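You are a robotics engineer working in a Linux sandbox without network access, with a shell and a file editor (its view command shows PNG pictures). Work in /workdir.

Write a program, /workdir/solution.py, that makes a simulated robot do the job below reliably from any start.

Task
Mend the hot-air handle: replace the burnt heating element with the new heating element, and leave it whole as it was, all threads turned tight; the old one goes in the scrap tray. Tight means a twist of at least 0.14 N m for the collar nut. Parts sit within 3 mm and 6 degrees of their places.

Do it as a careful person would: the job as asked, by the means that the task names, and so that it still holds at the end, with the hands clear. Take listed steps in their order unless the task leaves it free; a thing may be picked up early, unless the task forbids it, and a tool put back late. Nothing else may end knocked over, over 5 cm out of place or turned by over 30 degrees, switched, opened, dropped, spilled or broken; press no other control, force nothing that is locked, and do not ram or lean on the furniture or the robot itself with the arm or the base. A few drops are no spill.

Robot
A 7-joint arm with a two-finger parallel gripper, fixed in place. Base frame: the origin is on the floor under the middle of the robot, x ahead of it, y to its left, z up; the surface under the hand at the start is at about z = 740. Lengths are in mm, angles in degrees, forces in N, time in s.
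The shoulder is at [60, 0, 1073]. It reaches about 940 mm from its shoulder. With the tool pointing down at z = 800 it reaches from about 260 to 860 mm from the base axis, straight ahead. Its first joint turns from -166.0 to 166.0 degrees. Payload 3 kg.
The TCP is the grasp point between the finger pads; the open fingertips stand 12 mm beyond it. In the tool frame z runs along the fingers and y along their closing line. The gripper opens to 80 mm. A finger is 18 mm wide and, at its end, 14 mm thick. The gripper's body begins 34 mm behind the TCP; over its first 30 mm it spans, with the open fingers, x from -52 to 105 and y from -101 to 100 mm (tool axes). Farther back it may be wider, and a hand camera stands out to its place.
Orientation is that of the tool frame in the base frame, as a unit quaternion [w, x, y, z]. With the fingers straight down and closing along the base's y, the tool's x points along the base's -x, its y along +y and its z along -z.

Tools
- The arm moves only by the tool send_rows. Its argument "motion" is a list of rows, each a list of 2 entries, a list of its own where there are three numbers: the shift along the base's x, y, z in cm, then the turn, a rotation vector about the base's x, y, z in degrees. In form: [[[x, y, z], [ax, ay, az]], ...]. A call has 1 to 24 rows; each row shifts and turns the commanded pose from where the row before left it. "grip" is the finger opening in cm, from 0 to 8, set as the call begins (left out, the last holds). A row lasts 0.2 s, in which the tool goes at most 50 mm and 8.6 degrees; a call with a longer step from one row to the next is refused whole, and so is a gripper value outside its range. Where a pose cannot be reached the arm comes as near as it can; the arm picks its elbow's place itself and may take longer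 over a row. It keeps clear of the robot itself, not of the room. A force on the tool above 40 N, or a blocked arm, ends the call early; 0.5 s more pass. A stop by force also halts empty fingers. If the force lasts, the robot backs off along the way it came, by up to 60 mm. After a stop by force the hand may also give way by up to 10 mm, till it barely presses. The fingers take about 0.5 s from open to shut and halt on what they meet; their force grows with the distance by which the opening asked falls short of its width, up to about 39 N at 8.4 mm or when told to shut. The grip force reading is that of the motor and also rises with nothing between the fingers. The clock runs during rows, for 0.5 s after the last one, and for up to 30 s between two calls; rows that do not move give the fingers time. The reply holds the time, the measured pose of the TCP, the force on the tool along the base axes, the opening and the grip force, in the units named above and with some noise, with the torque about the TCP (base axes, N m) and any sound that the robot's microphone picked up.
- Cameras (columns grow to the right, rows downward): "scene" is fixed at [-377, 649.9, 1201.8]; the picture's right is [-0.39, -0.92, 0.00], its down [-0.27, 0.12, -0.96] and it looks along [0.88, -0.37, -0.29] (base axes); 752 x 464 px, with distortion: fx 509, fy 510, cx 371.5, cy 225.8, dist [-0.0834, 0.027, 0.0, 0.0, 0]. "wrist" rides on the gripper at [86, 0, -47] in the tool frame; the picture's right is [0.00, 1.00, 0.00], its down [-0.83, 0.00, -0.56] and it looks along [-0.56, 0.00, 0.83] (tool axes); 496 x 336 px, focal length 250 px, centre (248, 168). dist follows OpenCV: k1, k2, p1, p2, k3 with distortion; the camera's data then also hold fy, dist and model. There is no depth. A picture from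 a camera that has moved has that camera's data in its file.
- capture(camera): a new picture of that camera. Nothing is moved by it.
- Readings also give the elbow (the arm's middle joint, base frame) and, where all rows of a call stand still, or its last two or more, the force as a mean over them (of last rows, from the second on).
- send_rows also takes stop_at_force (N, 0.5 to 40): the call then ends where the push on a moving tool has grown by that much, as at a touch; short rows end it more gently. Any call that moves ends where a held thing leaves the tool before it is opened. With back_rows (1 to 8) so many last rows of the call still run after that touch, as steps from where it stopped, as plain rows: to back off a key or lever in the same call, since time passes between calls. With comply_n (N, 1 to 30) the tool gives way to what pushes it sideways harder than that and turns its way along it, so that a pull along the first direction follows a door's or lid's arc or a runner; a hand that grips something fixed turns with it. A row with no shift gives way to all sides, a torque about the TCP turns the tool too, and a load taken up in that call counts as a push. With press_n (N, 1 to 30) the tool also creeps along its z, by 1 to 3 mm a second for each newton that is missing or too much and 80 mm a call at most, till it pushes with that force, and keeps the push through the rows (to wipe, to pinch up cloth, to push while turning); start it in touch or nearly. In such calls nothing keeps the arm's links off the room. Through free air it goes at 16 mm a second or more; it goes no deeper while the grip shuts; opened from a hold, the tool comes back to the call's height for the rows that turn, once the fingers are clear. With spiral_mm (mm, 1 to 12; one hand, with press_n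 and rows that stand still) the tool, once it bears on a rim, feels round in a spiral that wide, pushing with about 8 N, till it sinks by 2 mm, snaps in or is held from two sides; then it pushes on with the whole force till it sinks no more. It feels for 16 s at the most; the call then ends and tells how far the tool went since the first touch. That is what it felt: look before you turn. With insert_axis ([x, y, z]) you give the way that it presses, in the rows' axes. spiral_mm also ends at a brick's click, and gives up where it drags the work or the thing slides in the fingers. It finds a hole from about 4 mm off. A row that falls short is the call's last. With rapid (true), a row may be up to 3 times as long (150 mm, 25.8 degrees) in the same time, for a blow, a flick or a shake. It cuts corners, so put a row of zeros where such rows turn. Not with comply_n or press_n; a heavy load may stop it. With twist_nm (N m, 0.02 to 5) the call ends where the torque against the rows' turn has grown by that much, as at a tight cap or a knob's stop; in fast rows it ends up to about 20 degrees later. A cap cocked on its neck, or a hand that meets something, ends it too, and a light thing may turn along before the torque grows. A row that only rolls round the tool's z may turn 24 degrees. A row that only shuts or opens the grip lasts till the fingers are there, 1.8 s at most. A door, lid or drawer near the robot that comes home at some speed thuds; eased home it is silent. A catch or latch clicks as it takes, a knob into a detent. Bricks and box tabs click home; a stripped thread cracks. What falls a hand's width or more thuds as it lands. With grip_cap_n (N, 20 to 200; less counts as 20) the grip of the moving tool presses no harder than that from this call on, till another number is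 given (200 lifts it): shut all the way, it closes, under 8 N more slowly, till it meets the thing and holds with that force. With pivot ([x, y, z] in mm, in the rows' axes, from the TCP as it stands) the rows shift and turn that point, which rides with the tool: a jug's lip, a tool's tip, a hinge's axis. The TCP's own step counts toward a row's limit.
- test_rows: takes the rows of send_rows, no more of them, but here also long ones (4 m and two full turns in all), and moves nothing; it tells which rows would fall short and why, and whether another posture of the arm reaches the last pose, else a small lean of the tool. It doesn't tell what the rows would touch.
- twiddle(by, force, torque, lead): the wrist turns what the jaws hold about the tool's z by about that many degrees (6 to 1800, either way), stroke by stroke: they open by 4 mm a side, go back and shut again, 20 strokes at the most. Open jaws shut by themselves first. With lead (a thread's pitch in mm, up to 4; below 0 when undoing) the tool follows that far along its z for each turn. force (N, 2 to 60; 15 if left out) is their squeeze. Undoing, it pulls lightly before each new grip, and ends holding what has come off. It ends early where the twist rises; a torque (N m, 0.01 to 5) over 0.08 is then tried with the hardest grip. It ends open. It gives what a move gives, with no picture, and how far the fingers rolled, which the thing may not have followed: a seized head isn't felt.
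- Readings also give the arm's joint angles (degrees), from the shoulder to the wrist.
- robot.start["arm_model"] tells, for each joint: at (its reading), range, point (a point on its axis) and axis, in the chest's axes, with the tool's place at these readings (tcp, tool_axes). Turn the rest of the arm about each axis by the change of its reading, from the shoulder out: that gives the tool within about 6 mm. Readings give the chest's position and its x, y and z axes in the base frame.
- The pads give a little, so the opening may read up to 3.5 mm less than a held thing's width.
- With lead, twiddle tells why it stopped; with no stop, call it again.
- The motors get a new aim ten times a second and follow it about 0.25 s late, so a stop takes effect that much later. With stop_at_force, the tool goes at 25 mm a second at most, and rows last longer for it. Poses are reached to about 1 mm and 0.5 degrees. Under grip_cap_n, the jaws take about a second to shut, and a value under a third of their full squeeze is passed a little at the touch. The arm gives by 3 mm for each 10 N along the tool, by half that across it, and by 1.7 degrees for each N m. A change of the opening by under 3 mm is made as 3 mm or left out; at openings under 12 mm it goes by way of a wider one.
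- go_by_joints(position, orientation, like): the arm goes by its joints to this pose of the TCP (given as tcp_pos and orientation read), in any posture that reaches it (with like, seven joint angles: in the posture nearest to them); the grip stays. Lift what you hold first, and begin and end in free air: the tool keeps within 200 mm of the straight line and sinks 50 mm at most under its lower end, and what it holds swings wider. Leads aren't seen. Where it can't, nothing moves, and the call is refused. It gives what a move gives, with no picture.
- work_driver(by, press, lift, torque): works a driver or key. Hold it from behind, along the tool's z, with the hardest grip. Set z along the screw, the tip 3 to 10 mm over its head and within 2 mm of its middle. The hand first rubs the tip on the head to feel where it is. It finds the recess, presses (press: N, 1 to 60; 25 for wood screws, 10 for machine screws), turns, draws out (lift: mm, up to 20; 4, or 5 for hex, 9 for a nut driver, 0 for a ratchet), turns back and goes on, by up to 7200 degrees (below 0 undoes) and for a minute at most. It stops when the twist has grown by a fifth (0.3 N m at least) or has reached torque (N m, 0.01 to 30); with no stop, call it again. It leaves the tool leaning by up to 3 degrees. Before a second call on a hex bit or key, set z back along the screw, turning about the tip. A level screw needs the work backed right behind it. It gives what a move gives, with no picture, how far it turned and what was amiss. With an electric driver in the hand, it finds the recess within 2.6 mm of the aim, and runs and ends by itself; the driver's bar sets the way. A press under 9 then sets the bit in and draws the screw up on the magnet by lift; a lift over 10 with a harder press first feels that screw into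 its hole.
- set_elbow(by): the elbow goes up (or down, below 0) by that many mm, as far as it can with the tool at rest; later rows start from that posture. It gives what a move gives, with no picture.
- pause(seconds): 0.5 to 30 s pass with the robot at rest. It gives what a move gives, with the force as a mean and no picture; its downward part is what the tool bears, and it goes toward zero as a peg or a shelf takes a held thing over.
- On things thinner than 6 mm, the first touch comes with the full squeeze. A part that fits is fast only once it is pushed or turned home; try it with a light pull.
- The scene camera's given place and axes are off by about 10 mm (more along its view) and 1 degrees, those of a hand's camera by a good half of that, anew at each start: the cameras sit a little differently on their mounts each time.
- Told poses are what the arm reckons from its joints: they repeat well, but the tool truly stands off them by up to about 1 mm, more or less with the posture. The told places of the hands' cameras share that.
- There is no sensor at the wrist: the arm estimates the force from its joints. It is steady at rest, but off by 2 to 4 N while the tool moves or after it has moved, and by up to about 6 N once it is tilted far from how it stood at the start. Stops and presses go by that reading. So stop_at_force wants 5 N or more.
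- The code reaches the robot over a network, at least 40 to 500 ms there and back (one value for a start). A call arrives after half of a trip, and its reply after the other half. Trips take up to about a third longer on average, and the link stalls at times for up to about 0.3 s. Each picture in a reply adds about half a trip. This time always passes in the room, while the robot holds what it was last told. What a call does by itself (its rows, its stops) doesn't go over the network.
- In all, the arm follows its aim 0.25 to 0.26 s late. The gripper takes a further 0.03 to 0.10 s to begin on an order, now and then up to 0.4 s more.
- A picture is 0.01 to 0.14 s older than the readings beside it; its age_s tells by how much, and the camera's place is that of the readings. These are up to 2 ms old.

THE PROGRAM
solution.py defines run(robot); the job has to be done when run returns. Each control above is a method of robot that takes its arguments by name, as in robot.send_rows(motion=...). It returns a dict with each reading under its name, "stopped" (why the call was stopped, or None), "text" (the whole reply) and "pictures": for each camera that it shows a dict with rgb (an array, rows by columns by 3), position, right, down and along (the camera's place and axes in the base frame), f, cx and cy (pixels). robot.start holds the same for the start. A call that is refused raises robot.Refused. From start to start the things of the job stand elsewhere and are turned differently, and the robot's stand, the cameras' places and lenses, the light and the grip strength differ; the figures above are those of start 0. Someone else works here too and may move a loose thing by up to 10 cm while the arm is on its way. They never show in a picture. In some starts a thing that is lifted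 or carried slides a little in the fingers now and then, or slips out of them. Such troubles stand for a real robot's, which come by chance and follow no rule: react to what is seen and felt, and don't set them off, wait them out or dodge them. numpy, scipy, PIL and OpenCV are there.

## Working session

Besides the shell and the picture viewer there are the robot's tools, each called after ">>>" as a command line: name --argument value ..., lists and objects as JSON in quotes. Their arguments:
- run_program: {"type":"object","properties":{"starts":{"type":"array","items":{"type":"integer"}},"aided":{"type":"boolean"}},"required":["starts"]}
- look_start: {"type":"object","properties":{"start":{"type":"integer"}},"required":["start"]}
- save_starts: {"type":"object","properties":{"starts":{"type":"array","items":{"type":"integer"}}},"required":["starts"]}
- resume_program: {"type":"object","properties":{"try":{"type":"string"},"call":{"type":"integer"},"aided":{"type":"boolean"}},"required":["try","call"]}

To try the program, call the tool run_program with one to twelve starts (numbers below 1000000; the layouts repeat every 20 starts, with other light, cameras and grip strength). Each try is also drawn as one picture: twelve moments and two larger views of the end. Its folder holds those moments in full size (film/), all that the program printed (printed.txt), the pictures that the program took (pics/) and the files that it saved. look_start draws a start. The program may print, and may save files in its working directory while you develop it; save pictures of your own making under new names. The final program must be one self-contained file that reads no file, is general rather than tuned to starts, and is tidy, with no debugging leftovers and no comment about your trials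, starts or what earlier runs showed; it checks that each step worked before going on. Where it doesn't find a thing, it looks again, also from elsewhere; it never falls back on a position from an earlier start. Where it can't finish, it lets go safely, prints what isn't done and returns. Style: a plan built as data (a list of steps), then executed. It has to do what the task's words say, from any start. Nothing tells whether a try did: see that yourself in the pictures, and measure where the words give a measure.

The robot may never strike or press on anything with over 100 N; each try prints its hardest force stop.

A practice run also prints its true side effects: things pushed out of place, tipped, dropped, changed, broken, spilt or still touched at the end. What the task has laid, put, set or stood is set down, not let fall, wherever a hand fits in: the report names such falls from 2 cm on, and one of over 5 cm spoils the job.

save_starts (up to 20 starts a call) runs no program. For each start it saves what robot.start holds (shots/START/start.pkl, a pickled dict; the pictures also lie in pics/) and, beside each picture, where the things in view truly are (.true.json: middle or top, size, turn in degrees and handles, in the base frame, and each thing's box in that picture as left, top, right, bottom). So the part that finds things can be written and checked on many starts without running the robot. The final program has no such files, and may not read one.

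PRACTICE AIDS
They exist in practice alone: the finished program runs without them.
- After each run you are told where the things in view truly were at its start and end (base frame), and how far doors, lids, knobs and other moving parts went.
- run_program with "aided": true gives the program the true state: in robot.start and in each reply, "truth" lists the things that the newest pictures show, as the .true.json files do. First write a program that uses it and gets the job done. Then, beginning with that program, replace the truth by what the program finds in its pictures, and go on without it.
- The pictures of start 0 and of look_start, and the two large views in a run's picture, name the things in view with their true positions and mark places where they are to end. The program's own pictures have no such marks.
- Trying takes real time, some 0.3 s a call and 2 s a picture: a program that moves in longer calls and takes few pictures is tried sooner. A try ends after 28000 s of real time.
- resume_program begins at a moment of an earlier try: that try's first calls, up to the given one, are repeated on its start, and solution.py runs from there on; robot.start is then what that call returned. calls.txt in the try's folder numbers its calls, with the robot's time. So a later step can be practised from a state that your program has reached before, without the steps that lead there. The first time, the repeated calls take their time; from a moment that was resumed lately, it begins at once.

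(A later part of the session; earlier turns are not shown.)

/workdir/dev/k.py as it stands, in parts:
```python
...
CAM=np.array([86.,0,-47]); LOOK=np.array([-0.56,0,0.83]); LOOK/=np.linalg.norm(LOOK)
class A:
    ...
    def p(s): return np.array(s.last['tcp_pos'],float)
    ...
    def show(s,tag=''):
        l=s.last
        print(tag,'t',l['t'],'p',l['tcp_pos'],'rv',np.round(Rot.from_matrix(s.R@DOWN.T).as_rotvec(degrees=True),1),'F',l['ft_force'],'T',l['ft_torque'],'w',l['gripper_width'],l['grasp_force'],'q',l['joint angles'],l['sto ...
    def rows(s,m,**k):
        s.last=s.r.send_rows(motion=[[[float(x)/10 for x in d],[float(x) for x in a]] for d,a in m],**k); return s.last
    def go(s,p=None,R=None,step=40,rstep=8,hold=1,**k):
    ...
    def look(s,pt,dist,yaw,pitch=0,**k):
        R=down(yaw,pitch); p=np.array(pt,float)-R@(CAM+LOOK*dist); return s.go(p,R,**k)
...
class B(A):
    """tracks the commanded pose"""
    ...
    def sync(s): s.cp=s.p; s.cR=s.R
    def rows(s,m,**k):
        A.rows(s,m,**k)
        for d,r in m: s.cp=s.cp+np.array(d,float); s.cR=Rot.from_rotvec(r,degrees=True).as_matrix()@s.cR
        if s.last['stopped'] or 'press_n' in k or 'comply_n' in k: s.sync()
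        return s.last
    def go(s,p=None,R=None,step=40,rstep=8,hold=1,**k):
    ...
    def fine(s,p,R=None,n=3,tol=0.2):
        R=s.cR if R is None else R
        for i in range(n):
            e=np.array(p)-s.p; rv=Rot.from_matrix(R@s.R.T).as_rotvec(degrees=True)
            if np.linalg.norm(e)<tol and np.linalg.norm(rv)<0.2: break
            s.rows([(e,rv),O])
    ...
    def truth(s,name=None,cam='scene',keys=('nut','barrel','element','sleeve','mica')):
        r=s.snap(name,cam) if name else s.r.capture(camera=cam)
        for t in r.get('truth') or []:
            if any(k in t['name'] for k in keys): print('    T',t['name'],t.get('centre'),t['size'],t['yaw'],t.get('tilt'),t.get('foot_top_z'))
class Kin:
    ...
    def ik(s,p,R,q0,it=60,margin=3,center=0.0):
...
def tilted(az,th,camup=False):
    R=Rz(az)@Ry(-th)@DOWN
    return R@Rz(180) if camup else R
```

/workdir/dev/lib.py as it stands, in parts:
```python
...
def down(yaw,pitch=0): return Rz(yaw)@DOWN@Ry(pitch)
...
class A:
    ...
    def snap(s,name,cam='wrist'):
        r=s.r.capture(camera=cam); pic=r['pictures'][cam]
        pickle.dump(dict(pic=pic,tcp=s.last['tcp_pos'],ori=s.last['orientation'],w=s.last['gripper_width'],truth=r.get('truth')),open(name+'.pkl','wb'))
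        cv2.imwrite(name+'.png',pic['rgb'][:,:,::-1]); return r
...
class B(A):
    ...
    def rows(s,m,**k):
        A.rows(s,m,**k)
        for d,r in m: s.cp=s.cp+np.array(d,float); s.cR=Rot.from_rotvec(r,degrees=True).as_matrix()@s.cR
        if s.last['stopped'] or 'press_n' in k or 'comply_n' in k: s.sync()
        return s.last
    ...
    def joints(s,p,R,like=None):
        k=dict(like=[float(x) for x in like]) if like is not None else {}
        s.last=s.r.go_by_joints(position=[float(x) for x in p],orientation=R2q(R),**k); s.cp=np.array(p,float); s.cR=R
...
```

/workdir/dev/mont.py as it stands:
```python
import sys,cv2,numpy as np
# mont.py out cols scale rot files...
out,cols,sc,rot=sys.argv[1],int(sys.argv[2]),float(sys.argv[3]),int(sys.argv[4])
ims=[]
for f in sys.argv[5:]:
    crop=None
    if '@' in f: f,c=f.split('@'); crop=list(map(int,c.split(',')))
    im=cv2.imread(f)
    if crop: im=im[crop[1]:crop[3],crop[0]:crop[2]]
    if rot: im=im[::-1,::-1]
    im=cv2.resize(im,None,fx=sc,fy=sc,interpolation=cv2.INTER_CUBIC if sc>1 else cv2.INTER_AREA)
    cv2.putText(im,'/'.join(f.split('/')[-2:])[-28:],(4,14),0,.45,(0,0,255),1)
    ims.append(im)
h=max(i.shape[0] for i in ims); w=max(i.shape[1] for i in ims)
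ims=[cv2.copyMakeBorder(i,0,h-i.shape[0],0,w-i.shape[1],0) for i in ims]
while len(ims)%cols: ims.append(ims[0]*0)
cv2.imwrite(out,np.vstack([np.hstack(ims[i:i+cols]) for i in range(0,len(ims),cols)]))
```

```bash
cd /workdir; d=runs/005_start0; grep -e pull -e 'collar' -e turned $d/printed.txt | cut -c1-130 | uniq
```

```text
turned t 68.8 p [326.7, 425.7, 860.8] rv [ 89.   -2.  154.2] F [-1.9, -2.4, 1.8] T [0.65, -0.07, -0.13] w 37.1 26.9 q [44.0, 35.8,
  pull [0.  0.  0.1] [ 1.9 -0.3 -5.9]
    T collar nut [327.0, 426.0, 857.0] [38.0, 38.0, 19.0] 143.0 0 [847.0, 866.0]
    T collar nut [327.0, 426.0, 857.0] [38.0, 38.0, 19.0] 145.0 0 [847.0, 866.0]
turned t 83.4 p [326.1, 425.5, 860.6] rv [ 89.3  -2.  154.2] F [-2.2, -4.2, 2.8] T [0.64, 0.01, -0.14] w 36.7 27.3 q [43.0, 35.9, 
  pull [0.1 0.  0. ] [ 0.7  2.  -6.4]
    T collar nut [327.0, 426.0, 857.0] [38.0, 38.0, 19.0] -115.0 0 [848.0, 867.0]
turned t 98.2 p [326.2, 425.7, 860.9] rv [ 89.3  -1.8 154.2] F [-2.3, -5.7, 2.9] T [0.77, 0.03, -0.32] w 36.4 27.5 q [40.9, 35.8, 
  pull [ 0.  -0.1  0. ] [ 1.2  2.  -6. ]
    T collar nut [327.0, 426.0, 858.0] [38.0, 38.0, 19.0] -16.0 0 [848.0, 867.0]
turned t 112.8 p [326.7, 425.8, 861.1] rv [ 89.5  -1.8 154.5] F [-0.7, -3.1, 4.2] T [0.61, 0.19, -0.14] w 37.1 26.8 q [41.2, 35.9,
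  pull [0. 0. 0.] [ 1.9 -0.4 -9.4]
    T collar nut [327.0, 426.0, 858.0] [38.0, 38.0, 19.0] 83.0 0 [849.0, 868.0]
    T collar nut [327.0, 426.0, 858.0] [38.0, 38.0, 19.0] 84.0 0 [849.0, 868.0]
turned t 127.3 p [326.5, 425.7, 860.6] rv [ 89.4  -1.4 154.4] F [-1.5, -3.8, 2.6] T [0.65, -0.08, -0.44] w 36.9 26.7 q [39.3, 36.1
  pull [0. 0. 0.] [ 1.2  1.6 -6.1]
    T collar nut [327.0, 426.0, 858.0] [38.0, 38.0, 19.0] -175.0 0 [849.0, 868.0]
turned t 141.7 p [326.2, 425.7, 860.5] rv [ 88.9  -1.6 154.8] F [-4.1, -4.2, 3.9] T [0.65, 0.1, -0.08] w 36.6 27.6 q [39.7, 35.9, 
  pull [0. 0. 0.] [ 1.3  2.3 -5.9]
    T collar nut [327.0, 426.0, 859.0] [38.0, 38.0, 19.0] -76.0 0 [849.0, 868.0]
turned t 156.3 p [326.3, 425.5, 860.9] rv [ 89.1  -1.4 154.7] F [-1.7, -5.3, 3.2] T [0.7, 0.17, -0.1] w 37.1 26.2 q [37.6, 36.0, 6
  pull [0. 0. 0.] [ 1.1  1.3 -6.1]
    T collar nut [327.0, 426.0, 859.0] [38.0, 38.0, 19.0] 23.0 0 [850.0, 869.0]
    T collar nut [327.0, 426.0, 859.0] [38.0, 38.0, 19.0] 24.0 0 [850.0, 869.0]
turned t 170.9 p [326.9, 425.7, 860.6] rv [ 89.5  -1.3 154.6] F [-0.3, -3.1, 3.2] T [0.61, 0.03, 0.0] w 37.1 26.6 q [35.9, 36.4, 8
  pull [-0.1  0.   0. ] [ 1.7  0.6 -7.5]
    T collar nut [327.0, 426.0, 860.0] [38.0, 38.0, 19.0] 124.0 0 [850.0, 869.0]
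    T collar nut [327.0, 426.0, 860.0] [38.0, 38.0, 19.0] 123.0 0 [850.0, 869.0]
turned t 185.5 p [327.0, 425.6, 861.0] rv [ 89.2  -1.1 154.9] F [-1.3, -5.2, 3.8] T [0.59, 0.04, -0.19] w 36.6 27.7 q [34.3, 36.4,
  pull [0.  0.  0.1] [  2.2   1.1 -10.9]
    T collar nut [327.0, 426.0, 860.0] [38.0, 38.0, 19.0] -137.0 0 [851.0, 870.0]
```

```bash
cd /workdir; cat > dev/e3.py <<'EOF'
def run(robot):
    a=B(robot); K=Kin(robot.start)
    H=np.array([327,426,740.]); rad=np.degrees(np.arctan2(H[1],H[0]-60))
    a.show()
    a.rows([((0,0,0.04),(0,0,0))]*24); a.rows([((0,0,0.04),(0,0,0))]*24); a.show('48x0.04')
    a.rows([((0,0,0.14),(0,0,0))]*14); a.show('14x0.14')
    a.rows([((0,0,-2),(0,0,0))]); a.show('-2')
    for i in range(5): a.rows([((0,0,0.3),(0,0,0))]); a.show('.3')
    a.sync()
    N=H+Z*124
    for k in range(6):
        a.go(N,tilted(rad+20,60),grip=5.5); a.fine(N)
        a.rows([O],grip=0,grip_cap_n=30); a.show('closed')
        a.go(None,tilted(rad+120,60),rstep=7); a.show('turned'); print(a.last['text'].split('\n')[-1] if 'sound' in a.last['text'] else '')
        a.rows([O]*3); f0=np.array(a.last['ft_force']); p0=a.p
        a.rows([((0,0,3),(0,0,0)),O,O,O]); print('  pull',np.round(a.p-p0,1),np.round(a.last['ft_force']-f0,1))
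        a.truth(keys=['nut'])
        free=a.p[2]-p0[2]>1
        a.rows([((0,0,-3),(0,0,0)),O])
        a.rows([O],grip=5.5); a.truth(keys=['nut'])
        if free: break
EOF
cat dev/k.py dev/e3.py > solution.py
```

```text
(no output)
```

>>> resume_program --try "005_start0" --call 122 --aided true

```text
start 0: the program ran to its end; ended at 228 s after 21 calls; force stops 0; side effects: none; picture: runs/006_start0/film.png
truly, at the start (base frame, mm): steel barrel middle [327.0, 426.0, 896.0], turned -45.0 degrees; new heating element middle [224.0, 421.0, 747.0], turned 5.0 degrees; collar nut middle [327.0, 426.0, 856.0], turned -45.0 degrees; scrap top [454.0, 408.0, 744.0], turned -48.0 degrees; new screen middle [449.0, 194.0, 752.0], turned -45.0 degrees; washer middle [376.0, 151.0, 752.0], turned -45.0 degrees; washer middle [346.0, 181.0, 752.0], turned -45.0 degrees; washer middle [406.0, 122.0, 752.0], turned -45.0 degrees
truly, at the end (base frame, mm): steel barrel middle [327.0, 426.0, 896.0], turned -45.0 degrees; new heating element middle [224.0, 421.0, 747.0], turned 5.0 degrees; collar nut middle [327.0, 426.0, 860.0], turned -38.0 degrees; scrap tray middle [454.0, 408.0, 754.0], turned -48.0 degrees; parts mat middle [365.0, 554.0, 752.0], turned -39.0 degrees; washer middle [346.0, 181.0, 752.0], turned -45.0 degrees; leaflet middle [552.0, 586.0, 873.0], turned -44.0 degrees; open smartphone middle [512.0, 257.0, 754.0], turned -45.0 degrees; parts mat middle [486.0, 231.0, 745.0], turned -45.0 degrees; new screen middle [449.0, 194.0, 752.0], turned -45.0 degrees; red silicone pad middle [575.0, 320.0, 753.0], turned -45.0 degrees; washer middle [376.0, 151.0, 752.0], turned -45.0 degrees; washer middle [406.0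, 122.0, 752.0], turned -45.0 degrees; washer middle [436.0, 92.0, 752.0], turned -45.0 degrees; end fence middle [500.0, 68.0, 750.0], turned 135.0 degrees
 t 191.2 p [326.9, 425.7, 861.1] rv [ 89.3  -1.3 154.7] F [1.7, -2.9, 1.4] T [0.6, 0.02, -0.23] w 54.6 0.1 q [34.2, 36.3, 10.3, 105.7, 33.1, 86.9, -150.5] None
48x0.04 t 202.3 p [326.8, 425.7, 861.1] rv [ 89.3  -1.3 154.7] F [1.7, -3.0, 1.3] T [0.61, 0.03, -0.22] w 54.6 0.1 q [34.2, 36.3, 10.3, 105.7, 33.1, 86.9, -150.5] None
14x0.14 t 205.7 p [328.0, 425.9, 862.1] rv [ 89.3  -1.3 154.7] F [1.1, -3.2, 1.1] T [0.59, -0.01, -0.28] w 54.6 0.0 q [34.1, 36.4, 10.3, 105.4, 33.0, 87.1, -150.4] None
-2 t 206.6 p [328.0, 426.0, 860.2] rv [ 89.3  -1.3 154.7] F [1.4, -3.0, 1.2] T [0.62, -0.03, -0.25] w 54.6 0.1 q [34.1, 36.7, 10.3, 105.3, 33.0, 87.0, -150.5] None
.3 t 207.5 p [328.0, 425.9, 860.3] rv [ 89.3  -1.3 154.7] F [1.3, -3.0, 1.2] T [0.62, -0.04, -0.25] w 54.6 0.0 q [34.1, 36.6, 10.3, 105.4, 33.0, 87.0, -150.5] None
.3 t 208.3 p [328.0, 425.9, 860.3] rv [ 89.3  -1.3 154.7] F [1.4, -2.9, 1.2] T [0.62, -0.04, -0.24] w 54.6 0.0 q [34.1, 36.6, 10.3, 105.4, 33.0, 87.0, -150.5] None
.3 t 209.2 p [328.1, 425.9, 861.2] rv [ 89.3  -1.3 154.7] F [1.3, -3.2, 1.4] T [0.6, -0.07, -0.26] w 54.6 0.1 q [34.1, 36.5, 10.4, 105.4, 33.0, 87.0, -150.4] None
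.3 t 210.1 p [328.1, 425.9, 861.2] rv [ 89.3  -1.3 154.7] F [1.4, -3.2, 1.5] T [0.59, -0.06, -0.26] w 54.6 0.0 q [34.1, 36.5, 10.4, 105.4, 33.0, 87.0, -150.4] None
.3 t 210.9 p [328.1, 425.9, 861.2] rv [ 89.3  -1.3 154.7] F [1.4, -3.0, 1.4] T [0.59, -0.06, -0.25] w 54.6 0.0 q [34.1, 36.5, 10.4, 105.4, 33.0, 87.0, -150.4] None
closed t 219.1 p [327.1, 426.0, 863.7] rv [ 40.2 -49.8  70.5] F [1.9, -0.7, 2.7] T [-0.11, 0.15, 0.05] w 37.1 25.8 q [33.7, 12.8, 19.4, 145.0, 147.1, 37.5, -170.2] None
turned t 222.9 p [327.1, 425.5, 864.1] rv [ 88.9  -1.6 154.4] F [0.4, -3.1, 2.9] T [0.59, -0.2, -0.29] w 37.1 26.7 q [32.3, 36.0, 12.2, 106.2, 32.6, 86.3, -149.6] None

  pull [-0.2 -0.1  2.9] [ 0.3  0.1 -0.3]
    T collar nut [327.0, 426.0, 863.0] [38.0, 38.0, 19.0] -38.0 0 [854.0, 873.0]
    T collar nut [327.0, 426.0, 860.0] [38.0, 38.0, 19.0] -38.0 0 [851.0, 870.0]
```

```bash
cd /workdir; python3 - <<'EOF'
s=open('dev/lib.py').read()
s=s.replace("""        A.rows(s,m,**k)
        for d,r in m:""","""        D=np.diff(np.round(np.cumsum([[0]*6]+[list(d)+list(r) for d,r in m],0),1),axis=0).round(1); m=[(x[:3],x[3:]) for x in D]
        A.rows(s,m,**k)
        for d,r in m:""")
open('dev/lib.py','w').write(s)
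EOF
cat dev/lib.py dev/kin.py > dev/k.py
cat > dev/e4.py <<'EOF'
def run(robot):
    a=B(robot); K=Kin(robot.start)
    H=np.array([327,426,740.]); rad=np.degrees(np.arctan2(H[1],H[0]-60)); u=np.array([.707,.707,0]); v=np.array([-.707,.707,0])
    a.go(None,tilted(rad+70,60),grip=6)
    a.go(a.cp-a.cR[:,2]*70+Z*20); a.go(a.cp+Z*120)
    R=down(45); p=H+Z*260
    q,ok=K.ik(p,R,[rad,0,0,125,0,60,10]); a.joints(p,R,q); a.show()
    G=H+Z*164
    a.go(G+Z*40,grip=4.5); a.go(G,step=15); a.fine(G); a.show(); a.snap('b0')
    a.rows([O],grip=0,grip_cap_n=20); a.show('closed')
    a.go(G+Z*10,step=2,hold=3); a.show('up'); a.truth('b1','wrist')
    a.go(G+Z*85,step=10,hold=3); a.show('up'); a.truth('b2','wrist')
    S=H-u*110-v*60
    a.go(S+Z*250); a.go(S+Z*75); a.show(); a.truth('b3','wrist')
    for z in (60,55,50,48,47,46,45):
        a.go(S+Z*z,step=3,hold=3); a.show(z)
    a.truth('b4','wrist')
    a.rows([O],grip=4.5); a.go(S+Z*250); a.truth('b5','wrist')
    a.go(H+Z*260,grip=8); a.truth('b6','wrist')
    a.go(H+Z*190); a.truth('b7','wrist')
    a.go(H+Z*260)
    R=tilted(rad+70,50); p=H+Z*170-R[:,2]*60
    q,ok=K.ik(p+Z*120,R,[rad-10,13,0,146,92,59,-156],center=10); a.joints(p+Z*120,R,q)
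    a.go(p); a.truth('b8','wrist')
EOF
cat dev/k.py dev/e4.py > solution.py
```

```text
(no output)
```

>>> resume_program --try "006_start0" --call 143 --aided true

```text
start 0: the program ran to its end; ended at 281 s after 37 calls; force stops 0; side effects: none; picture: runs/007_start0/film.png
truly, at the start (base frame, mm): steel barrel middle [327.0, 426.0, 896.0], turned -45.0 degrees; new heating element middle [224.0, 421.0, 747.0], turned 5.0 degrees; collar nut middle [327.0, 426.0, 856.0], turned -45.0 degrees; scrap top [454.0, 408.0, 744.0], turned -48.0 degrees; new screen middle [449.0, 194.0, 752.0], turned -45.0 degrees; washer middle [376.0, 151.0, 752.0], turned -45.0 degrees; washer middle [346.0, 181.0, 752.0], turned -45.0 degrees; washer middle [406.0, 122.0, 752.0], turned -45.0 degrees
truly, at the end (base frame, mm): mica sleeve middle [327.0, 426.0, 885.0], turned -45.0 degrees; steel barrel middle [291.0, 305.0, 778.0], turned -45.0 degrees; new heating element middle [224.0, 421.0, 747.0], turned 5.0 degrees; collar nut middle [291.0, 305.0, 749.0], turned -38.0 degrees; scrap tray middle [454.0, 408.0, 754.0], turned -48.0 degrees; parts mat middle [365.0, 554.0, 752.0], turned -39.0 degrees; open smartphone middle [512.0, 257.0, 754.0], turned -45.0 degrees; washer middle [346.0, 181.0, 752.0], turned -45.0 degrees; parts mat middle [486.0, 231.0, 745.0], turned -45.0 degrees; new screen middle [449.0, 194.0, 752.0], turned -45.0 degrees; leaflet middle [552.0, 586.0, 873.0], turned -44.0 degrees; red silicone pad middle [575.0, 320.0, 753.0], turned -45.0 degrees; washer middle [376.0, 151.0, 752.0], turned -45.0 degrees; washer middle [406.0, 122.0, 752.0], turned -45.0 degrees; washer middle [436.0, 92.0, 752.0],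 turned -45.0 degrees; end fence middle [500.0, 68.0, 750.0], turned 135.0 degrees
1, 0.3] T [-0.02, -0.02, 0.03] w 21.9 19.3 q [44.8, 13.2, 5.8, 157.6, -9.9, 9.0, 15.3] None
48 t 262.8 p [291.6, 305.8, 788.4] rv [ 0.  -0.5 45. ] F [-1.1, 0.8, 0.1] T [0.02, -0.06, -0.02] w 21.9 19.9 q [47.1, 13.5, 4.0, 157.6, -7.8, 8.6, 13.7] None
47 t 264.2 p [291.8, 305.7, 787.3] rv [ 0.  -0.5 45. ] F [-1.3, 0.8, 0.1] T [0.03, -0.11, -0.02] w 21.9 19.7 q [47.1, 13.7, 3.9, 157.6, -7.9, 8.4, 13.8] None
46 t 265.7 p [291.6, 305.6, 786.1] rv [ 0.  -0.5 45. ] F [-1.3, 0.5, 0.0] T [0.02, -0.11, 0.01] w 21.9 19.6 q [47.2, 13.9, 3.8, 157.5, -8.0, 8.3, 13.8] None
45 t 267.2 p [291.9, 305.9, 785.0] rv [ 0.  -0.5 45. ] F [-0.7, 0.8, 0.3] T [-0.04, -0.07, 0.02] w 21.9 19.6 q [47.3, 14.1, 3.7, 157.5, -8.1, 8.1, 13.9] None
    T steel barrel [291.0, 305.0, 778.0] [27.0, 27.0, 76.0] -45.0 0 [740.0, 816.0]
    T new heating element [224.0, 421.0, 747.0] [15.0, 15.0, 55.0] 5.0 90 [740.0, 755.0]
    T collar nut [291.0, 305.0, 749.0] [38.0, 38.0, 19.0] -38.0 0 [740.0, 759.0]
    T mica sleeve [327.0, 426.0, 885.0] [18.0, 18.0, 54.0] -45.0 0 [858.0, 912.0]
    T steel barrel [291.0, 305.0, 778.0] [27.0, 27.0, 76.0] -45.0 0 [740.0, 816.0]
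    T new heating element [224.0, 421.0, 747.0] [15.0, 15.0, 55.0] 5.0 90 [740.0, 755.0]
    T collar nut [291.0, 305.0, 749.0] [38.0, 38.0, 19.0] -38.0 0 [740.0, 759.0]
    T mica sleeve [327.0, 426.0, 885.0] [18.0, 18.0, 54.0] -45.0 0 [858.0, 912.0]
    T steel barrel [291.0, 305.0, 778.0] [27.0, 27.0, 76.0] -45.0 0 [740.0, 816.0]
    T new heating element [224.0, 421.0, 747.0] [15.0, 15.0, 55.0] 5.0 90 [740.0, 755.0]
    T collar nut [291.0, 305.0, 749.0] [38.0, 38.0, 19.0] -38.0 0 [740.0, 759.0]
    T burnt heating element [327.0, 426.0, 882.0] [15.0, 15.0, 55.0] -45.0 0 [854.0, 909.0]
    T mica sleeve [327.0, 426.0, 885.0] [18.0, 18.0, 54.0] -45.0 0 [858.0, 912.0]
    T steel barrel [291.0, 305.0, 778.0] [27.0, 27.0, 76.0] -45.0 0 [740.0, 816.0]
    T new heating element [224.0, 421.0, 747.0] [15.0, 15.0, 55.0] 5.0 90 [740.0, 755.0]
    T collar nut [291.0, 305.0, 749.0] [38.0, 38.0, 19.0] -38.0 0 [740.0, 759.0]
    T burnt heating element [327.0, 426.0, 882.0] [15.0, 15.0, 55.0] -45.0 0 [854.0, 909.0]
    T mica sleeve [327.0, 426.0, 885.0] [18.0, 18.0, 54.0] -45.0 0 [858.0, 912.0]
    T steel barrel [291.0, 305.0, 778.0] [27.0, 27.0, 76.0] -45.0 0 [740.0, 816.0]
    T new heating element [224.0, 421.0, 747.0] [15.0, 15.0, 55.0] 5.0 90 [740.0, 755.0]
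    T collar nut [291.0, 305.0, 749.0] [38.0, 38.0, 19.0] -38.0 0 [740.0, 759.0]
```

```bash
cd /workdir; d=runs/007_start0; grep -v 'new heat' $d/printed.txt | head -18 | cut -c1-190; python3 dev/mont.py dev/v.png 3 1.2 1 $d/b0.png $d/b2.png $d/b4.png $d/b6.png $d/b7.png $d/b8.png
```

```text
 t 237.7 p [327.0, 426.0, 999.8] rv [ 0.  -0.2 44.9] F [-0.4, -0.9, 1.5] T [0.16, 0.04, -0.15] w 60.0 0.0 q [47.8, -2.6, 10.1, 132.9, 0.4, 49.5, 12.7] None
 t 243.7 p [327.6, 425.9, 903.2] rv [ 0.  -0.5 45. ] F [-0.6, -0.6, 1.8] T [0.01, 0.1, -0.11] w 44.9 0.1 q [47.4, 7.8, 10.4, 136.9, -2.9, 35.0, 15.1] None
closed t 245.8 p [327.5, 425.9, 903.1] rv [ 0.  -0.5 45. ] F [-0.6, -0.6, 1.7] T [0.01, 0.1, -0.12] w 21.9 18.8 q [47.4, 7.8, 10.4, 136.9, -2.9, 35.0, 15.1] None
up t 248.2 p [327.0, 426.1, 914.0] rv [ 0.  -0.5 45. ] F [-0.1, -0.9, 0.9] T [0.07, 0.09, -0.21] w 21.9 19.4 q [47.3, 6.5, 10.5, 136.7, -2.5, 36.5, 14.8] None
    T steel barrel [327.0, 426.0, 907.0] [27.0, 27.0, 76.0] -45.0 0 [869.0, 945.0]
    T collar nut [327.0, 426.0, 866.0] [38.0, 38.0, 19.0] -38.0 0 [857.0, 876.0]
up t 251.3 p [327.0, 425.3, 988.9] rv [ 0.  -0.5 45. ] F [-0.1, -1.2, -0.3] T [0.14, 0.03, -0.01] w 21.9 19.9 q [46.8, -1.8, 11.2, 133.9, 0.1, 47.5, 12.9] None
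    T mica sleeve [327.0, 426.0, 885.0] [18.0, 18.0, 54.0] -45.0 0 [858.0, 912.0]
    T steel barrel [326.0, 425.0, 982.0] [27.0, 27.0, 76.0] -45.0 0 [944.0, 1020.0]
    T collar nut [326.0, 425.0, 941.0] [38.0, 38.0, 19.0] -38.0 0 [932.0, 951.0]
    T burnt heating element [327.0, 426.0, 882.0] [15.0, 15.0, 55.0] -45.0 0 [854.0, 909.0]
 t 255.3 p [290.8, 305.8, 814.5] rv [ 0.  -0.5 45. ] F [0.0, 0.4, 0.7] T [0.02, 0.05, 0.07] w 21.9 19.6 q [42.9, 7.8, 8.7, 158.8, -6.1, 13.1, 12.5] None
    T steel barrel [290.0, 305.0, 807.0] [27.0, 27.0, 76.0] -45.0 0 [769.0, 845.0]
    T collar nut [290.0, 305.0, 767.0] [38.0, 38.0, 19.0] -38.0 0 [758.0, 777.0]
60 t 258.0 p [291.3, 305.4, 799.9] rv [ 0.  -0.5 45. ] F [0.1, 1.0, 0.7] T [-0.04, 0.08, -0.02] w 21.9 19.5 q [43.8, 11.0, 7.1, 158.2, -8.5, 10.6, 14.2] None
55 t 259.6 p [291.3, 305.5, 795.4] rv [ 0.  -0.5 45. ] F [0.0, 0.7, 1.1] T [0.02, 0.08, -0.05] w 21.9 19.5 q [44.2, 11.9, 6.6, 158.0, -9.2, 9.9, 14.7] None
50 t 261.3 p [291.7, 305.9, 789.9] rv [ 0.  -0.5 45. ] F [-1.1, 1.1, 0.3] T [-0.02, -0.02, 0.03] w 21.9 19.3 q [44.8, 13.2, 5.8, 157.6, -9.9, 9.0, 15.3] None
48 t 262.8 p [291.6, 305.8, 788.4] rv [ 0.  -0.5 45. ] F [-1.1, 0.8, 0.1] T [0.02, -0.06, -0.02] w 21.9 19.9 q [47.1, 13.5, 4.0, 157.6, -7.8, 8.6, 13.7] None
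```

View /workdir/dev/v.png

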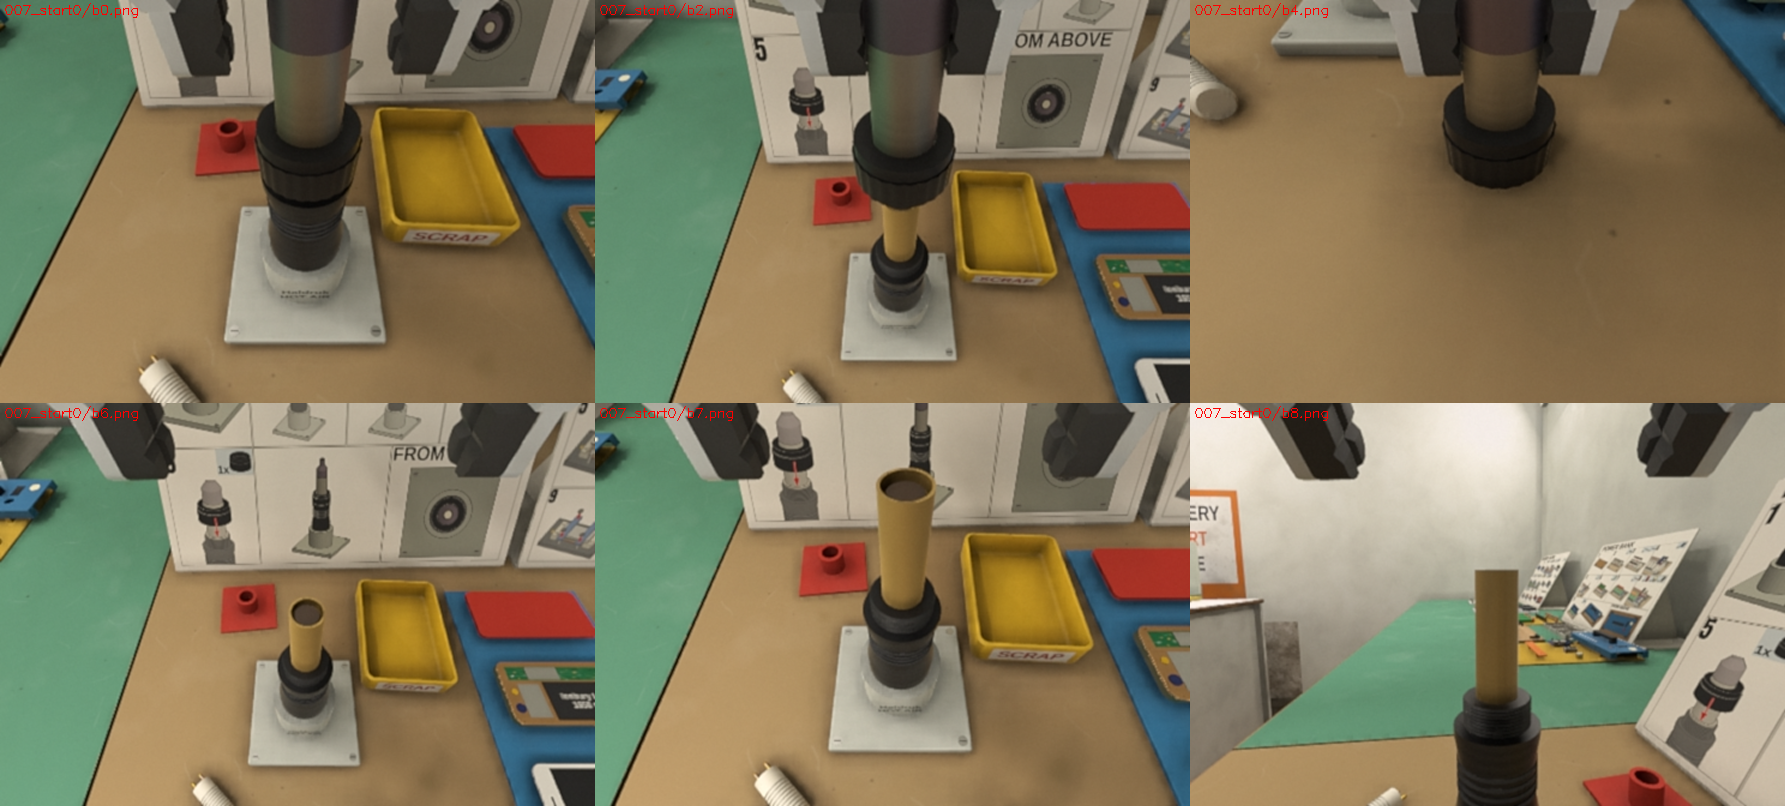

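```bash
cd /workdir; tail -1 runs/007_start0/calls.txt; cat > dev/e5.py <<'EOF'
def run(robot):
    a=B(robot); K=Kin(robot.start)
    H=np.array([327,426,740.]); rad=np.degrees(np.arctan2(H[1],H[0]-60)); u=np.array([.707,.707,0]); v=np.array([-.707,.707,0])
    a.go(a.cp+Z*120)
    R=down(45); p=H+Z*260
    q,ok=K.ik(p,R,[rad,0,0,125,0,60,10]); a.joints(p,R,q); a.show()
    G=H+Z*155
    a.go(G+Z*40,grip=4.0); a.go(G,step=15); a.fine(G); a.show(); a.snap('s0')
    a.rows([O],grip=0,grip_cap_n=20); a.show('closed')
    a.go(G+Z*10,step=2,hold=3); a.show('up'); a.truth('s1','wrist',['mica'])
    a.go(G+Z*75,step=10,hold=3); a.show('up'); a.truth('s2','wrist',['mica'])
    S=H-u*60-v*125
    a.go(S+Z*230); a.go(S+Z*60); a.show()
    for z in (40,38,37,36,35):
        a.go(S+Z*z,step=3,hold=3); a.show(z)
    a.rows([O],grip=4.0); a.go(S+Z*250); a.truth('s3','wrist',['mica'])
    a.go(G+Z*80); a.go(G+Z*40); a.snap('e0'); a.go(G,step=15); a.fine(G); a.show(); a.snap('e1')
    a.rows([O],grip=0,grip_cap_n=200); a.rows([O]*3); a.show('closed')
    for z in range(1,13):
        a.go(G+Z*z,step=2,hold=2); a.show(z); print(a.last['text'].split('\n')[-1] if 'sound' in a.last['text'] else '',end='')
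    a.go(G+Z*30,step=10,hold=3); a.show('up'); a.truth('e2','wrist',['burnt'])
    a.go(G+Z*25+u*60); a.snap('e3')
    for yaw in (45,-5,95):
        R=down(yaw,-34+12); 
        a.go(H+Z*118-R@(CAM+LOOK*75)+Z*0,R); a.show(); a.snap(f'sock{yaw}')
EOF
cat dev/k.py dev/e5.py > solution.py; cd dev; python3 -c "
from k import *
for pit in (-22,22):
    R=down(0,pit); print(pit,R@LOOK,-R@(CAM+LOOK*75),R[:,2])"
```

```text
180 281.1 s capture
-22 [ 0.82911069  0.         -0.55908449] [35.16101966  0.         30.56986244] [ 0.37460659  0.         -0.92718385]
22 [ 0.2080396  0.        -0.9781204] [46.52833169  0.         -2.43477788] [-0.37460659  0.         -0.92718385]
```

```bash
cd /workdir; python3 - <<'EOF'
s=open('dev/e5.py').read()
i=s.index("    a.go(G+Z*25+u*60)")
s=s[:i]+'''    T=np.array([454,408,744.])
    a.go(G+Z*60); a.go(T+Z*200,down(45)); a.go(T+Z*90,down(45)); a.snap('e3')
    a.go(T+Z*42,step=10,stop_at_force=6); a.show(); a.rows([O],grip=4.0); a.go(T+Z*200); a.truth('e4','wrist',['burnt'])
    a.go(H+Z*220)
    for yaw,pit in ((45,0),(45,20),(85,20)):
        a.look(H+Z*118,120,yaw,pit); a.show(); a.snap(f'sock{yaw}_{pit}')
    a.go(H+Z*220,down(45))
'''
open('dev/e5.py','w').write(s)
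EOF
cat dev/k.py dev/e5.py > solution.py
```

```text
(no output)
```

>>> resume_program --try "007_start0" --call 180 --aided true

```text
start 0: the program ran to its end; ended at 363 s after 63 calls; force stops 0; side effects: none; picture: runs/008_start0/film.png
truly, at the start (base frame, mm): steel barrel middle [327.0, 426.0, 896.0], turned -45.0 degrees; new heating element middle [224.0, 421.0, 747.0], turned 5.0 degrees; collar nut middle [327.0, 426.0, 856.0], turned -45.0 degrees; scrap top [454.0, 408.0, 744.0], turned -48.0 degrees; new screen middle [449.0, 194.0, 752.0], turned -45.0 degrees; washer middle [376.0, 151.0, 752.0], turned -45.0 degrees; washer middle [346.0, 181.0, 752.0], turned -45.0 degrees; washer middle [406.0, 122.0, 752.0], turned -45.0 degrees
truly, at the end (base frame, mm): mica sleeve middle [372.0, 295.0, 767.0], turned -45.0 degrees; steel barrel middle [291.0, 305.0, 778.0], turned -45.0 degrees; new heating element middle [224.0, 421.0, 747.0], turned 5.0 degrees; collar nut middle [291.0, 305.0, 749.0], turned -38.0 degrees; burnt heating element middle [470.0, 431.0, 752.0], turned -45.0 degrees; scrap top [455.0, 408.0, 744.0], turned -48.0 degrees; scrap tray middle [455.0, 408.0, 754.0], turned -48.0 degrees; parts mat middle [365.0, 554.0, 752.0], turned -39.0 degrees; leaflet middle [552.0, 586.0, 873.0], turned -44.0 degrees; washer middle [346.0, 181.0, 752.0], turned -45.0 degrees; open smartphone middle [512.0, 257.0, 754.0], turned -45.0 degrees; parts mat middle [486.0, 231.0, 745.0], turned -45.0 degrees; new screen middle [449.0, 194.0, 752.0], turned -45.0 degrees; red silicone pad middle [575.0, 320.0, 753.0], turned -45.0 degrees; washer middle [376.0, 151.0, 752.0], turned -45.0 degrees;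 washer middle [406.0, 122.0, 752.0], turned -45.0 degrees
F [-0.7, 0.3, 2.7] T [0.0, -0.06, -0.1] w 15.1 39.0 q [42.2, 8.8, 15.4, 136.7, -3.6, 35.1, 15.3] None
4 t 331.6 p [326.9, 425.8, 898.8] rv [ 0.1  0.2 45.1] F [-0.5, 0.9, 2.6] T [-0.04, -0.08, -0.1] w 15.1 39.0 q [42.2, 8.7, 15.4, 136.7, -3.5, 35.2, 15.2] None
5 t 332.9 p [327.0, 425.8, 899.8] rv [ 0.1  0.2 45.1] F [-0.4, 0.5, 2.7] T [-0.01, -0.09, -0.1] w 15.1 39.0 q [42.2, 8.6, 15.4, 136.6, -3.4, 35.3, 15.2] None
6 t 334.1 p [326.8, 425.8, 900.6] rv [ 0.1  0.2 45.1] F [-0.2, 0.2, 2.5] T [0.02, -0.05, -0.11] w 15.1 38.4 q [42.2, 8.5, 15.5, 136.6, -3.4, 35.4, 15.1] None
7 t 335.4 p [326.9, 426.1, 901.6] rv [ 0.1  0.2 45.1] F [-0.3, 0.2, 2.5] T [0.0, -0.04, -0.12] w 15.1 39.1 q [42.2, 8.3, 15.5, 136.6, -3.3, 35.6, 15.1] None
8 t 336.7 p [326.9, 426.0, 903.0] rv [ 0.1  0.2 45.1] F [0.1, 0.1, 2.6] T [-0.04, -0.05, -0.14] w 15.1 39.3 q [42.1, 8.2, 15.5, 136.6, -3.2, 35.7, 15.0] None
9 t 337.9 p [327.0, 425.8, 903.8] rv [ 0.1  0.2 45.1] F [0.1, 0.1, 2.5] T [-0.04, -0.04, -0.1] w 15.1 38.9 q [42.1, 8.0, 15.5, 136.6, -3.2, 35.9, 15.0] None
10 t 339.2 p [326.8, 425.9, 904.8] rv [ 0.1  0.2 45.1] F [-0.1, 0.1, 2.3] T [-0.04, -0.06, -0.09] w 15.1 39.1 q [42.1, 7.9, 15.5, 136.6, -3.1, 36.0, 14.9] None
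11 t 340.5 p [327.0, 425.9, 905.7] rv [ 0.1  0.2 45.1] F [0.0, 0.3, 2.3] T [-0.05, -0.02, -0.12] w 15.1 39.0 q [42.1, 7.8, 15.6, 136.6, -3.1, 36.2, 14.9] None
12 t 341.7 p [326.9, 425.9, 906.5] rv [ 0.1  0.2 45.1] F [-0.2, 0.4, 2.1] T [-0.06, -0.05, -0.11] w 15.1 38.8 q [42.1, 7.7, 15.6, 136.5, -3.0, 36.3, 14.9] None
up t 343.4 p [326.9, 425.9, 925.0] rv [ 0.1  0.2 45.1] F [-0.5, 0.2, 1.1] T [-0.09, -0.07, -0.17] w 15.1 38.9 q [41.9, 5.4, 15.9, 136.1, -1.9, 38.9, 14.1] None
    T burnt heating element [327.0, 426.0, 911.0] [15.0, 15.0, 55.0] -45.0 0 [884.0, 939.0]
 t 350.9 p [454.1, 408.3, 786.4] rv [ 0.1 -0.2 45.2] F [0.0, -0.6, 1.6] T [0.17, 0.15, 0.05] w 15.1 39.7 q [39.7, 31.4, 5.8, 122.4, -6.7, 26.4, 5.5] None
    T burnt heating element [470.0, 431.0, 752.0] [15.0, 15.0, 55.0] -45.0 90 [741.0, 762.0]
 t 356.8 p [339.9, 438.9, 910.4] rv [ 0.1 -0.2 45.2] F [-1.6, -0.1, 1.7] T [0.02, -0.18, 0.03] w 40.1 0.0 q [42.8, 9.6, 14.5, 133.1, -4.0, 37.4, 15.1] None
 t 358.5 p [351.6, 450.8, 901.3] rv [-8.  18.9 44.8] F [-0.3, -1.0, 0.3] T [0.4, -0.03, 0.1] w 40.1 0.2 q [42.4, 22.1, 14.5, 113.2, -1.7, 65.0, 12.6] None
 t 360.8 p [330.2, 461.4, 900.8] rv [-14.9  16.3  84.2] F [-1.3, -2.3, 0.0] T [0.24, -0.12, -0.06] w 40.1 0.0 q [44.4, 21.8, 18.7, 114.5, -15.8, 64.7, -12.8] None
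```

```bash
cd /workdir; d=runs/008_start0; head -22 $d/printed.txt | cut -c1-130; python3 dev/mont.py dev/v.png 3 2 1 $d/e0.png@100,60,400,336 $d/e2.png@100,60,400,336 $d/e4.png@100,0,400,276 $d/sock45_0.png@100,30,400,306 $d/sock45_20.png@100,30,400,306 $d/sock85_20.png@100,30,400,306
```

```text
 t 286.6 p [327.2, 425.8, 1000.1] rv [ 0.2  0.1 45.1] F [-2.0, -1.3, 1.1] T [0.17, -0.16, -0.15] w 80.1 0.1 q [47.4, -2.6, 10.4, 1
 t 292.5 p [327.1, 425.4, 895.1] rv [ 0.4  0.2 45.1] F [-0.8, -0.1, 0.8] T [0.04, -0.04, -0.06] w 40.0 0.1 q [46.8, 8.9, 10.8, 136
closed t 294.6 p [327.0, 425.5, 895.1] rv [ 0.4  0.2 45.1] F [-0.7, -0.3, 0.8] T [0.06, -0.03, -0.06] w 18.0 18.4 q [46.8, 8.9, 10
up t 297.1 p [327.4, 426.1, 904.8] rv [ 0.4  0.2 45.1] F [-1.3, -1.4, 0.7] T [0.11, 0.07, -0.08] w 18.0 19.1 q [46.7, 7.8, 11.0, 1
    T mica sleeve [327.0, 426.0, 895.0] [18.0, 18.0, 54.0] -45.0 0 [868.0, 922.0]
up t 300.0 p [327.3, 425.7, 970.1] rv [ 0.4  0.2 45.1] F [0.2, -0.2, 2.3] T [0.18, 0.0, -0.16] w 18.2 19.4 q [46.1, 0.2, 11.6, 134
    T mica sleeve [327.0, 426.0, 960.0] [18.0, 18.0, 54.0] -45.0 0 [933.0, 987.0]
 t 303.8 p [372.7, 295.3, 799.7] rv [ 0.4  0.2 45.1] F [0.6, -0.3, 2.7] T [0.24, 0.04, -0.09] w 18.2 19.7 q [38.7, 15.3, 4.0, 149.
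40 t 306.4 p [372.6, 295.0, 780.2] rv [ 0.4  0.2 45.1] F [0.1, -0.6, 2.0] T [0.19, 0.12, -0.02] w 18.2 19.8 q [39.1, 19.0, 3.4, 14
38 t 307.9 p [372.5, 295.3, 778.3] rv [ 0.4  0.2 45.1] F [0.0, -1.2, 2.3] T [0.24, 0.08, -0.01] w 18.2 20.0 q [39.2, 19.3, 3.3, 14
37 t 309.4 p [372.6, 295.1, 777.1] rv [ 0.4  0.2 45.1] F [0.1, -1.0, 2.4] T [0.25, 0.07, -0.02] w 18.2 19.9 q [39.2, 19.5, 3.3, 14
36 t 310.8 p [372.7, 295.1, 776.7] rv [ 0.4  0.2 45.1] F [0.1, -1.0, 4.5] T [0.23, 0.06, -0.02] w 18.2 19.8 q [39.2, 19.6, 3.2, 14
35 t 312.3 p [372.7, 295.2, 776.7] rv [ 0.4  0.2 45.1] F [-0.7, -1.6, 8.2] T [0.19, 0.05, -0.03] w 18.2 19.9 q [39.4, 19.6, 3.1, 1
    T mica sleeve [372.0, 295.0, 767.0] [18.0, 18.0, 54.0] -45.0 0 [740.0, 794.0]
 t 323.9 p [327.0, 426.4, 895.2] rv [ 0.1  0.2 45.1] F [-0.5, 0.4, 2.1] T [-0.02, -0.03, -0.05] w 40.1 0.1 q [42.3, 9.2, 15.3, 136
closed t 326.5 p [326.8, 425.4, 895.3] rv [ 0.1  0.4 45.2] F [-0.4, -0.2, 2.1] T [0.0, 0.0, -0.02] w 15.1 38.8 q [42.3, 9.1, 15.3,
1 t 327.8 p [326.8, 425.9, 896.4] rv [ 0.1  0.4 45.1] F [-1.1, -1.0, 3.6] T [0.0, -0.07, -0.07] w 15.1 38.8 q [42.3, 9.1, 15.4, 13
2 t 329.1 p [326.8, 425.8, 896.4] rv [ 0.1  0.4 45.1] F [-0.7, 0.1, 2.9] T [0.03, -0.09, -0.08] w 15.1 38.9 q [42.3, 9.0, 15.4, 13
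3 t 330.3 p [327.1, 425.8, 897.9] rv [ 0.1  0.2 45.1] F [-0.7, 0.3, 2.7] T [0.0, -0.06, -0.1] w 15.1 39.0 q [42.2, 8.8, 15.4, 136.
4 t 331.6 p [326.9, 425.8, 898.8] rv [ 0.1  0.2 45.1] F [-0.5, 0.9, 2.6] T [-0.04, -0.08, -0.1] w 15.1 39.0 q [42.2, 8.7, 15.4, 13
5 t 332.9 p [327.0, 425.8, 899.8] rv [ 0.1  0.2 45.1] F [-0.4, 0.5, 2.7] T [-0.01, -0.09, -0.1] w 15.1 39.0 q [42.2, 8.6, 15.4, 13
6 t 334.1 p [326.8, 425.8, 900.6] rv [ 0.1  0.2 45.1] F [-0.2, 0.2, 2.5] T [0.02, -0.05, -0.11] w 15.1 38.4 q [42.2, 8.5, 15.5, 13
```

View /workdir/dev/v.png

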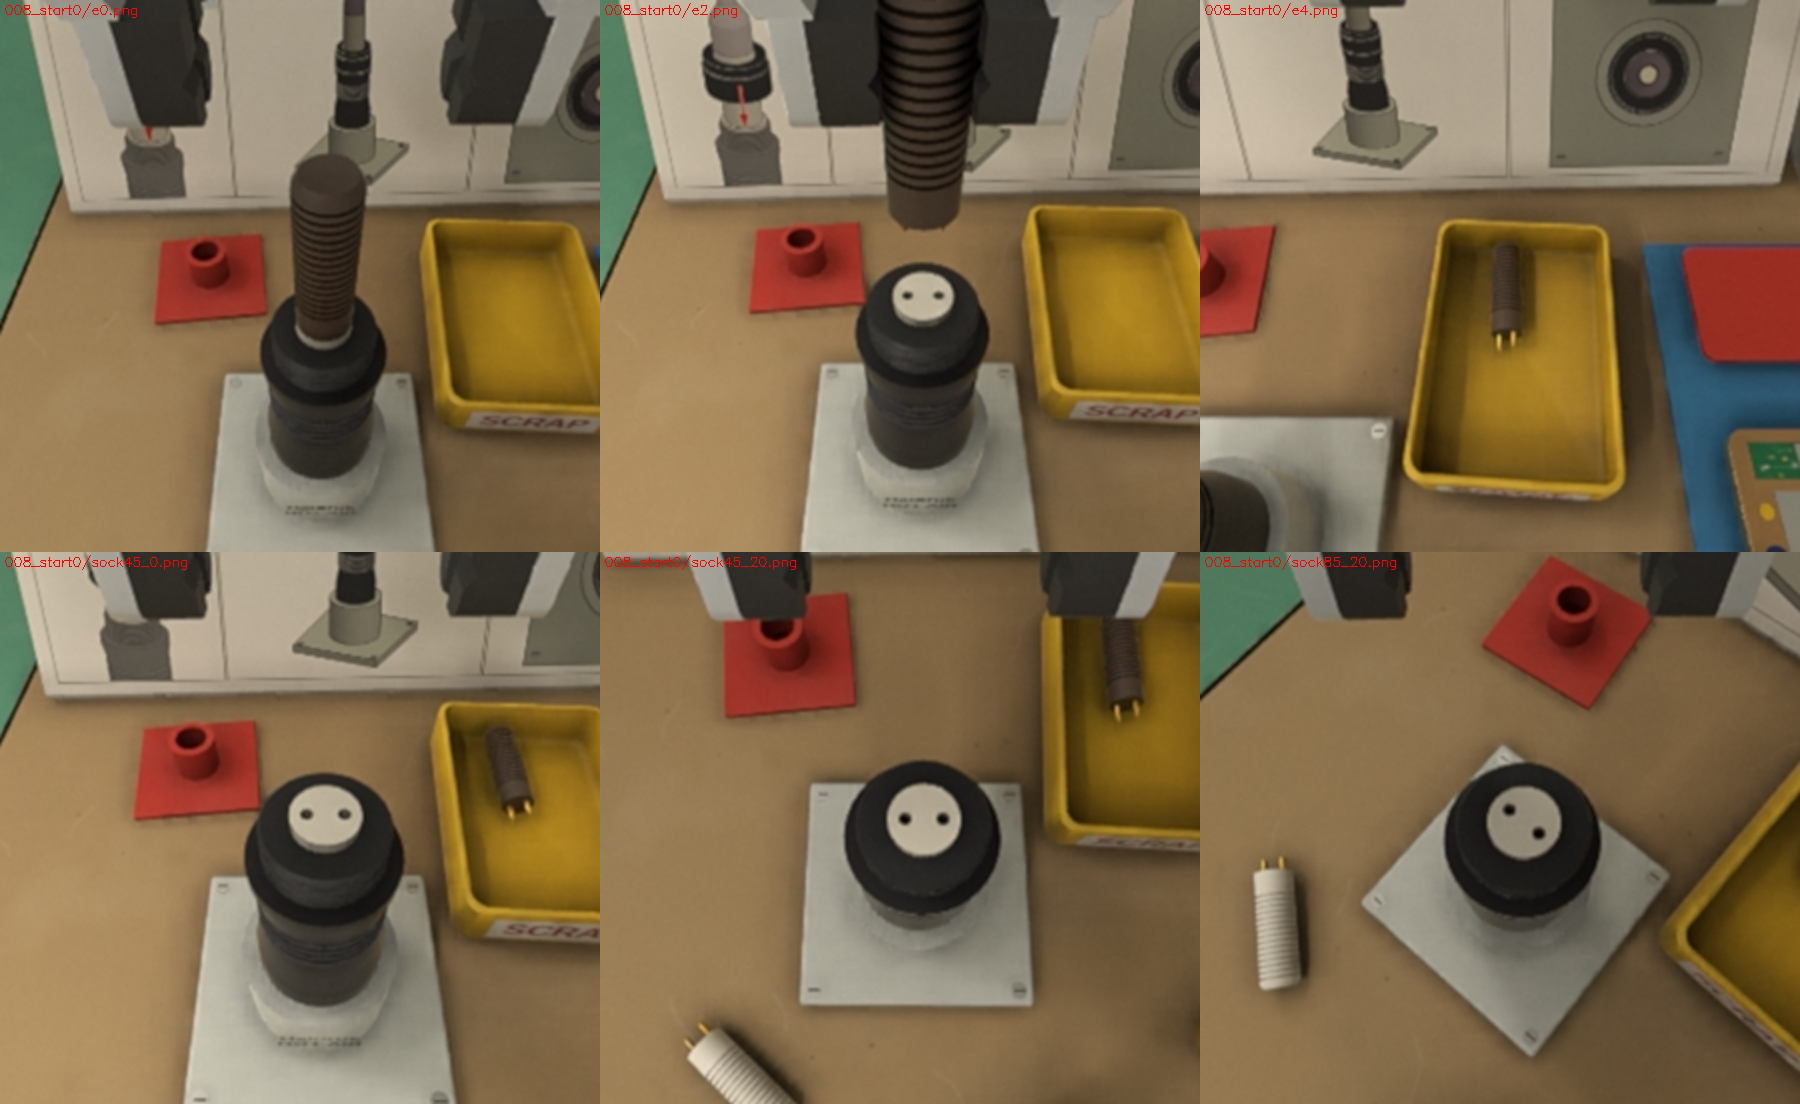

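```bash
cd /workdir; grep -n '343\.' runs/008_start0/calls.txt; cat > dev/e6.py <<'EOF'
def run(robot):
    a=B(robot)
    u=np.array([.707,.707,0]); v=np.array([-.707,.707,0])
    G=np.array([326.9,425.8,895.3])
    for du,dv,yaw in [(0,0,0),(0.8,0,0),(1.3,0,0),(1.8,0,0),(0,0.8,0),(0,1.3,0),(0,-1.3,0),(0,1.8,0),(0,0,8),(0,0,14),(0,0,20),(0,0,-14),(0,0,28),(0,0,0)]:
        P=G+u*du+v*dv; R=down(45+yaw)
        a.go(P+Z*9,R); a.fine(P+Z*9,R); e=a.p-G; f0=np.array(a.last['ft_force'])
        a.rows([((0,0,-1),(0,0,0))]*4+[O,O]); e1=a.p-G; f1=a.last['ft_force']-f0
        if e1[2]<6:
            a.rows([((0,0,-1),(0,0,0))]*6+[O,O])
        e2=a.p-G
        print((du,dv,yaw),'start %.1f %.1f'%(e@u,e@v),'mid %.1f %.1f %.1f'%(e1@u,e1@v,e1[2]),f1.round(1),'end %.1f %.1f %.1f'%(e2@u,e2@v,e2[2]),(a.last['ft_force']-f0).round(1),a.last['text'].split('\n')[-1] if 'sound' in a.last['text'] else '')
        a.go(P+Z*10,step=5)
    a.truth('x','wrist',['burnt'])
EOF
cat dev/k.py dev/e6.py > solution.py
```

```text
226:226 343.4 s send_rows
227:227 343.6 s capture
```

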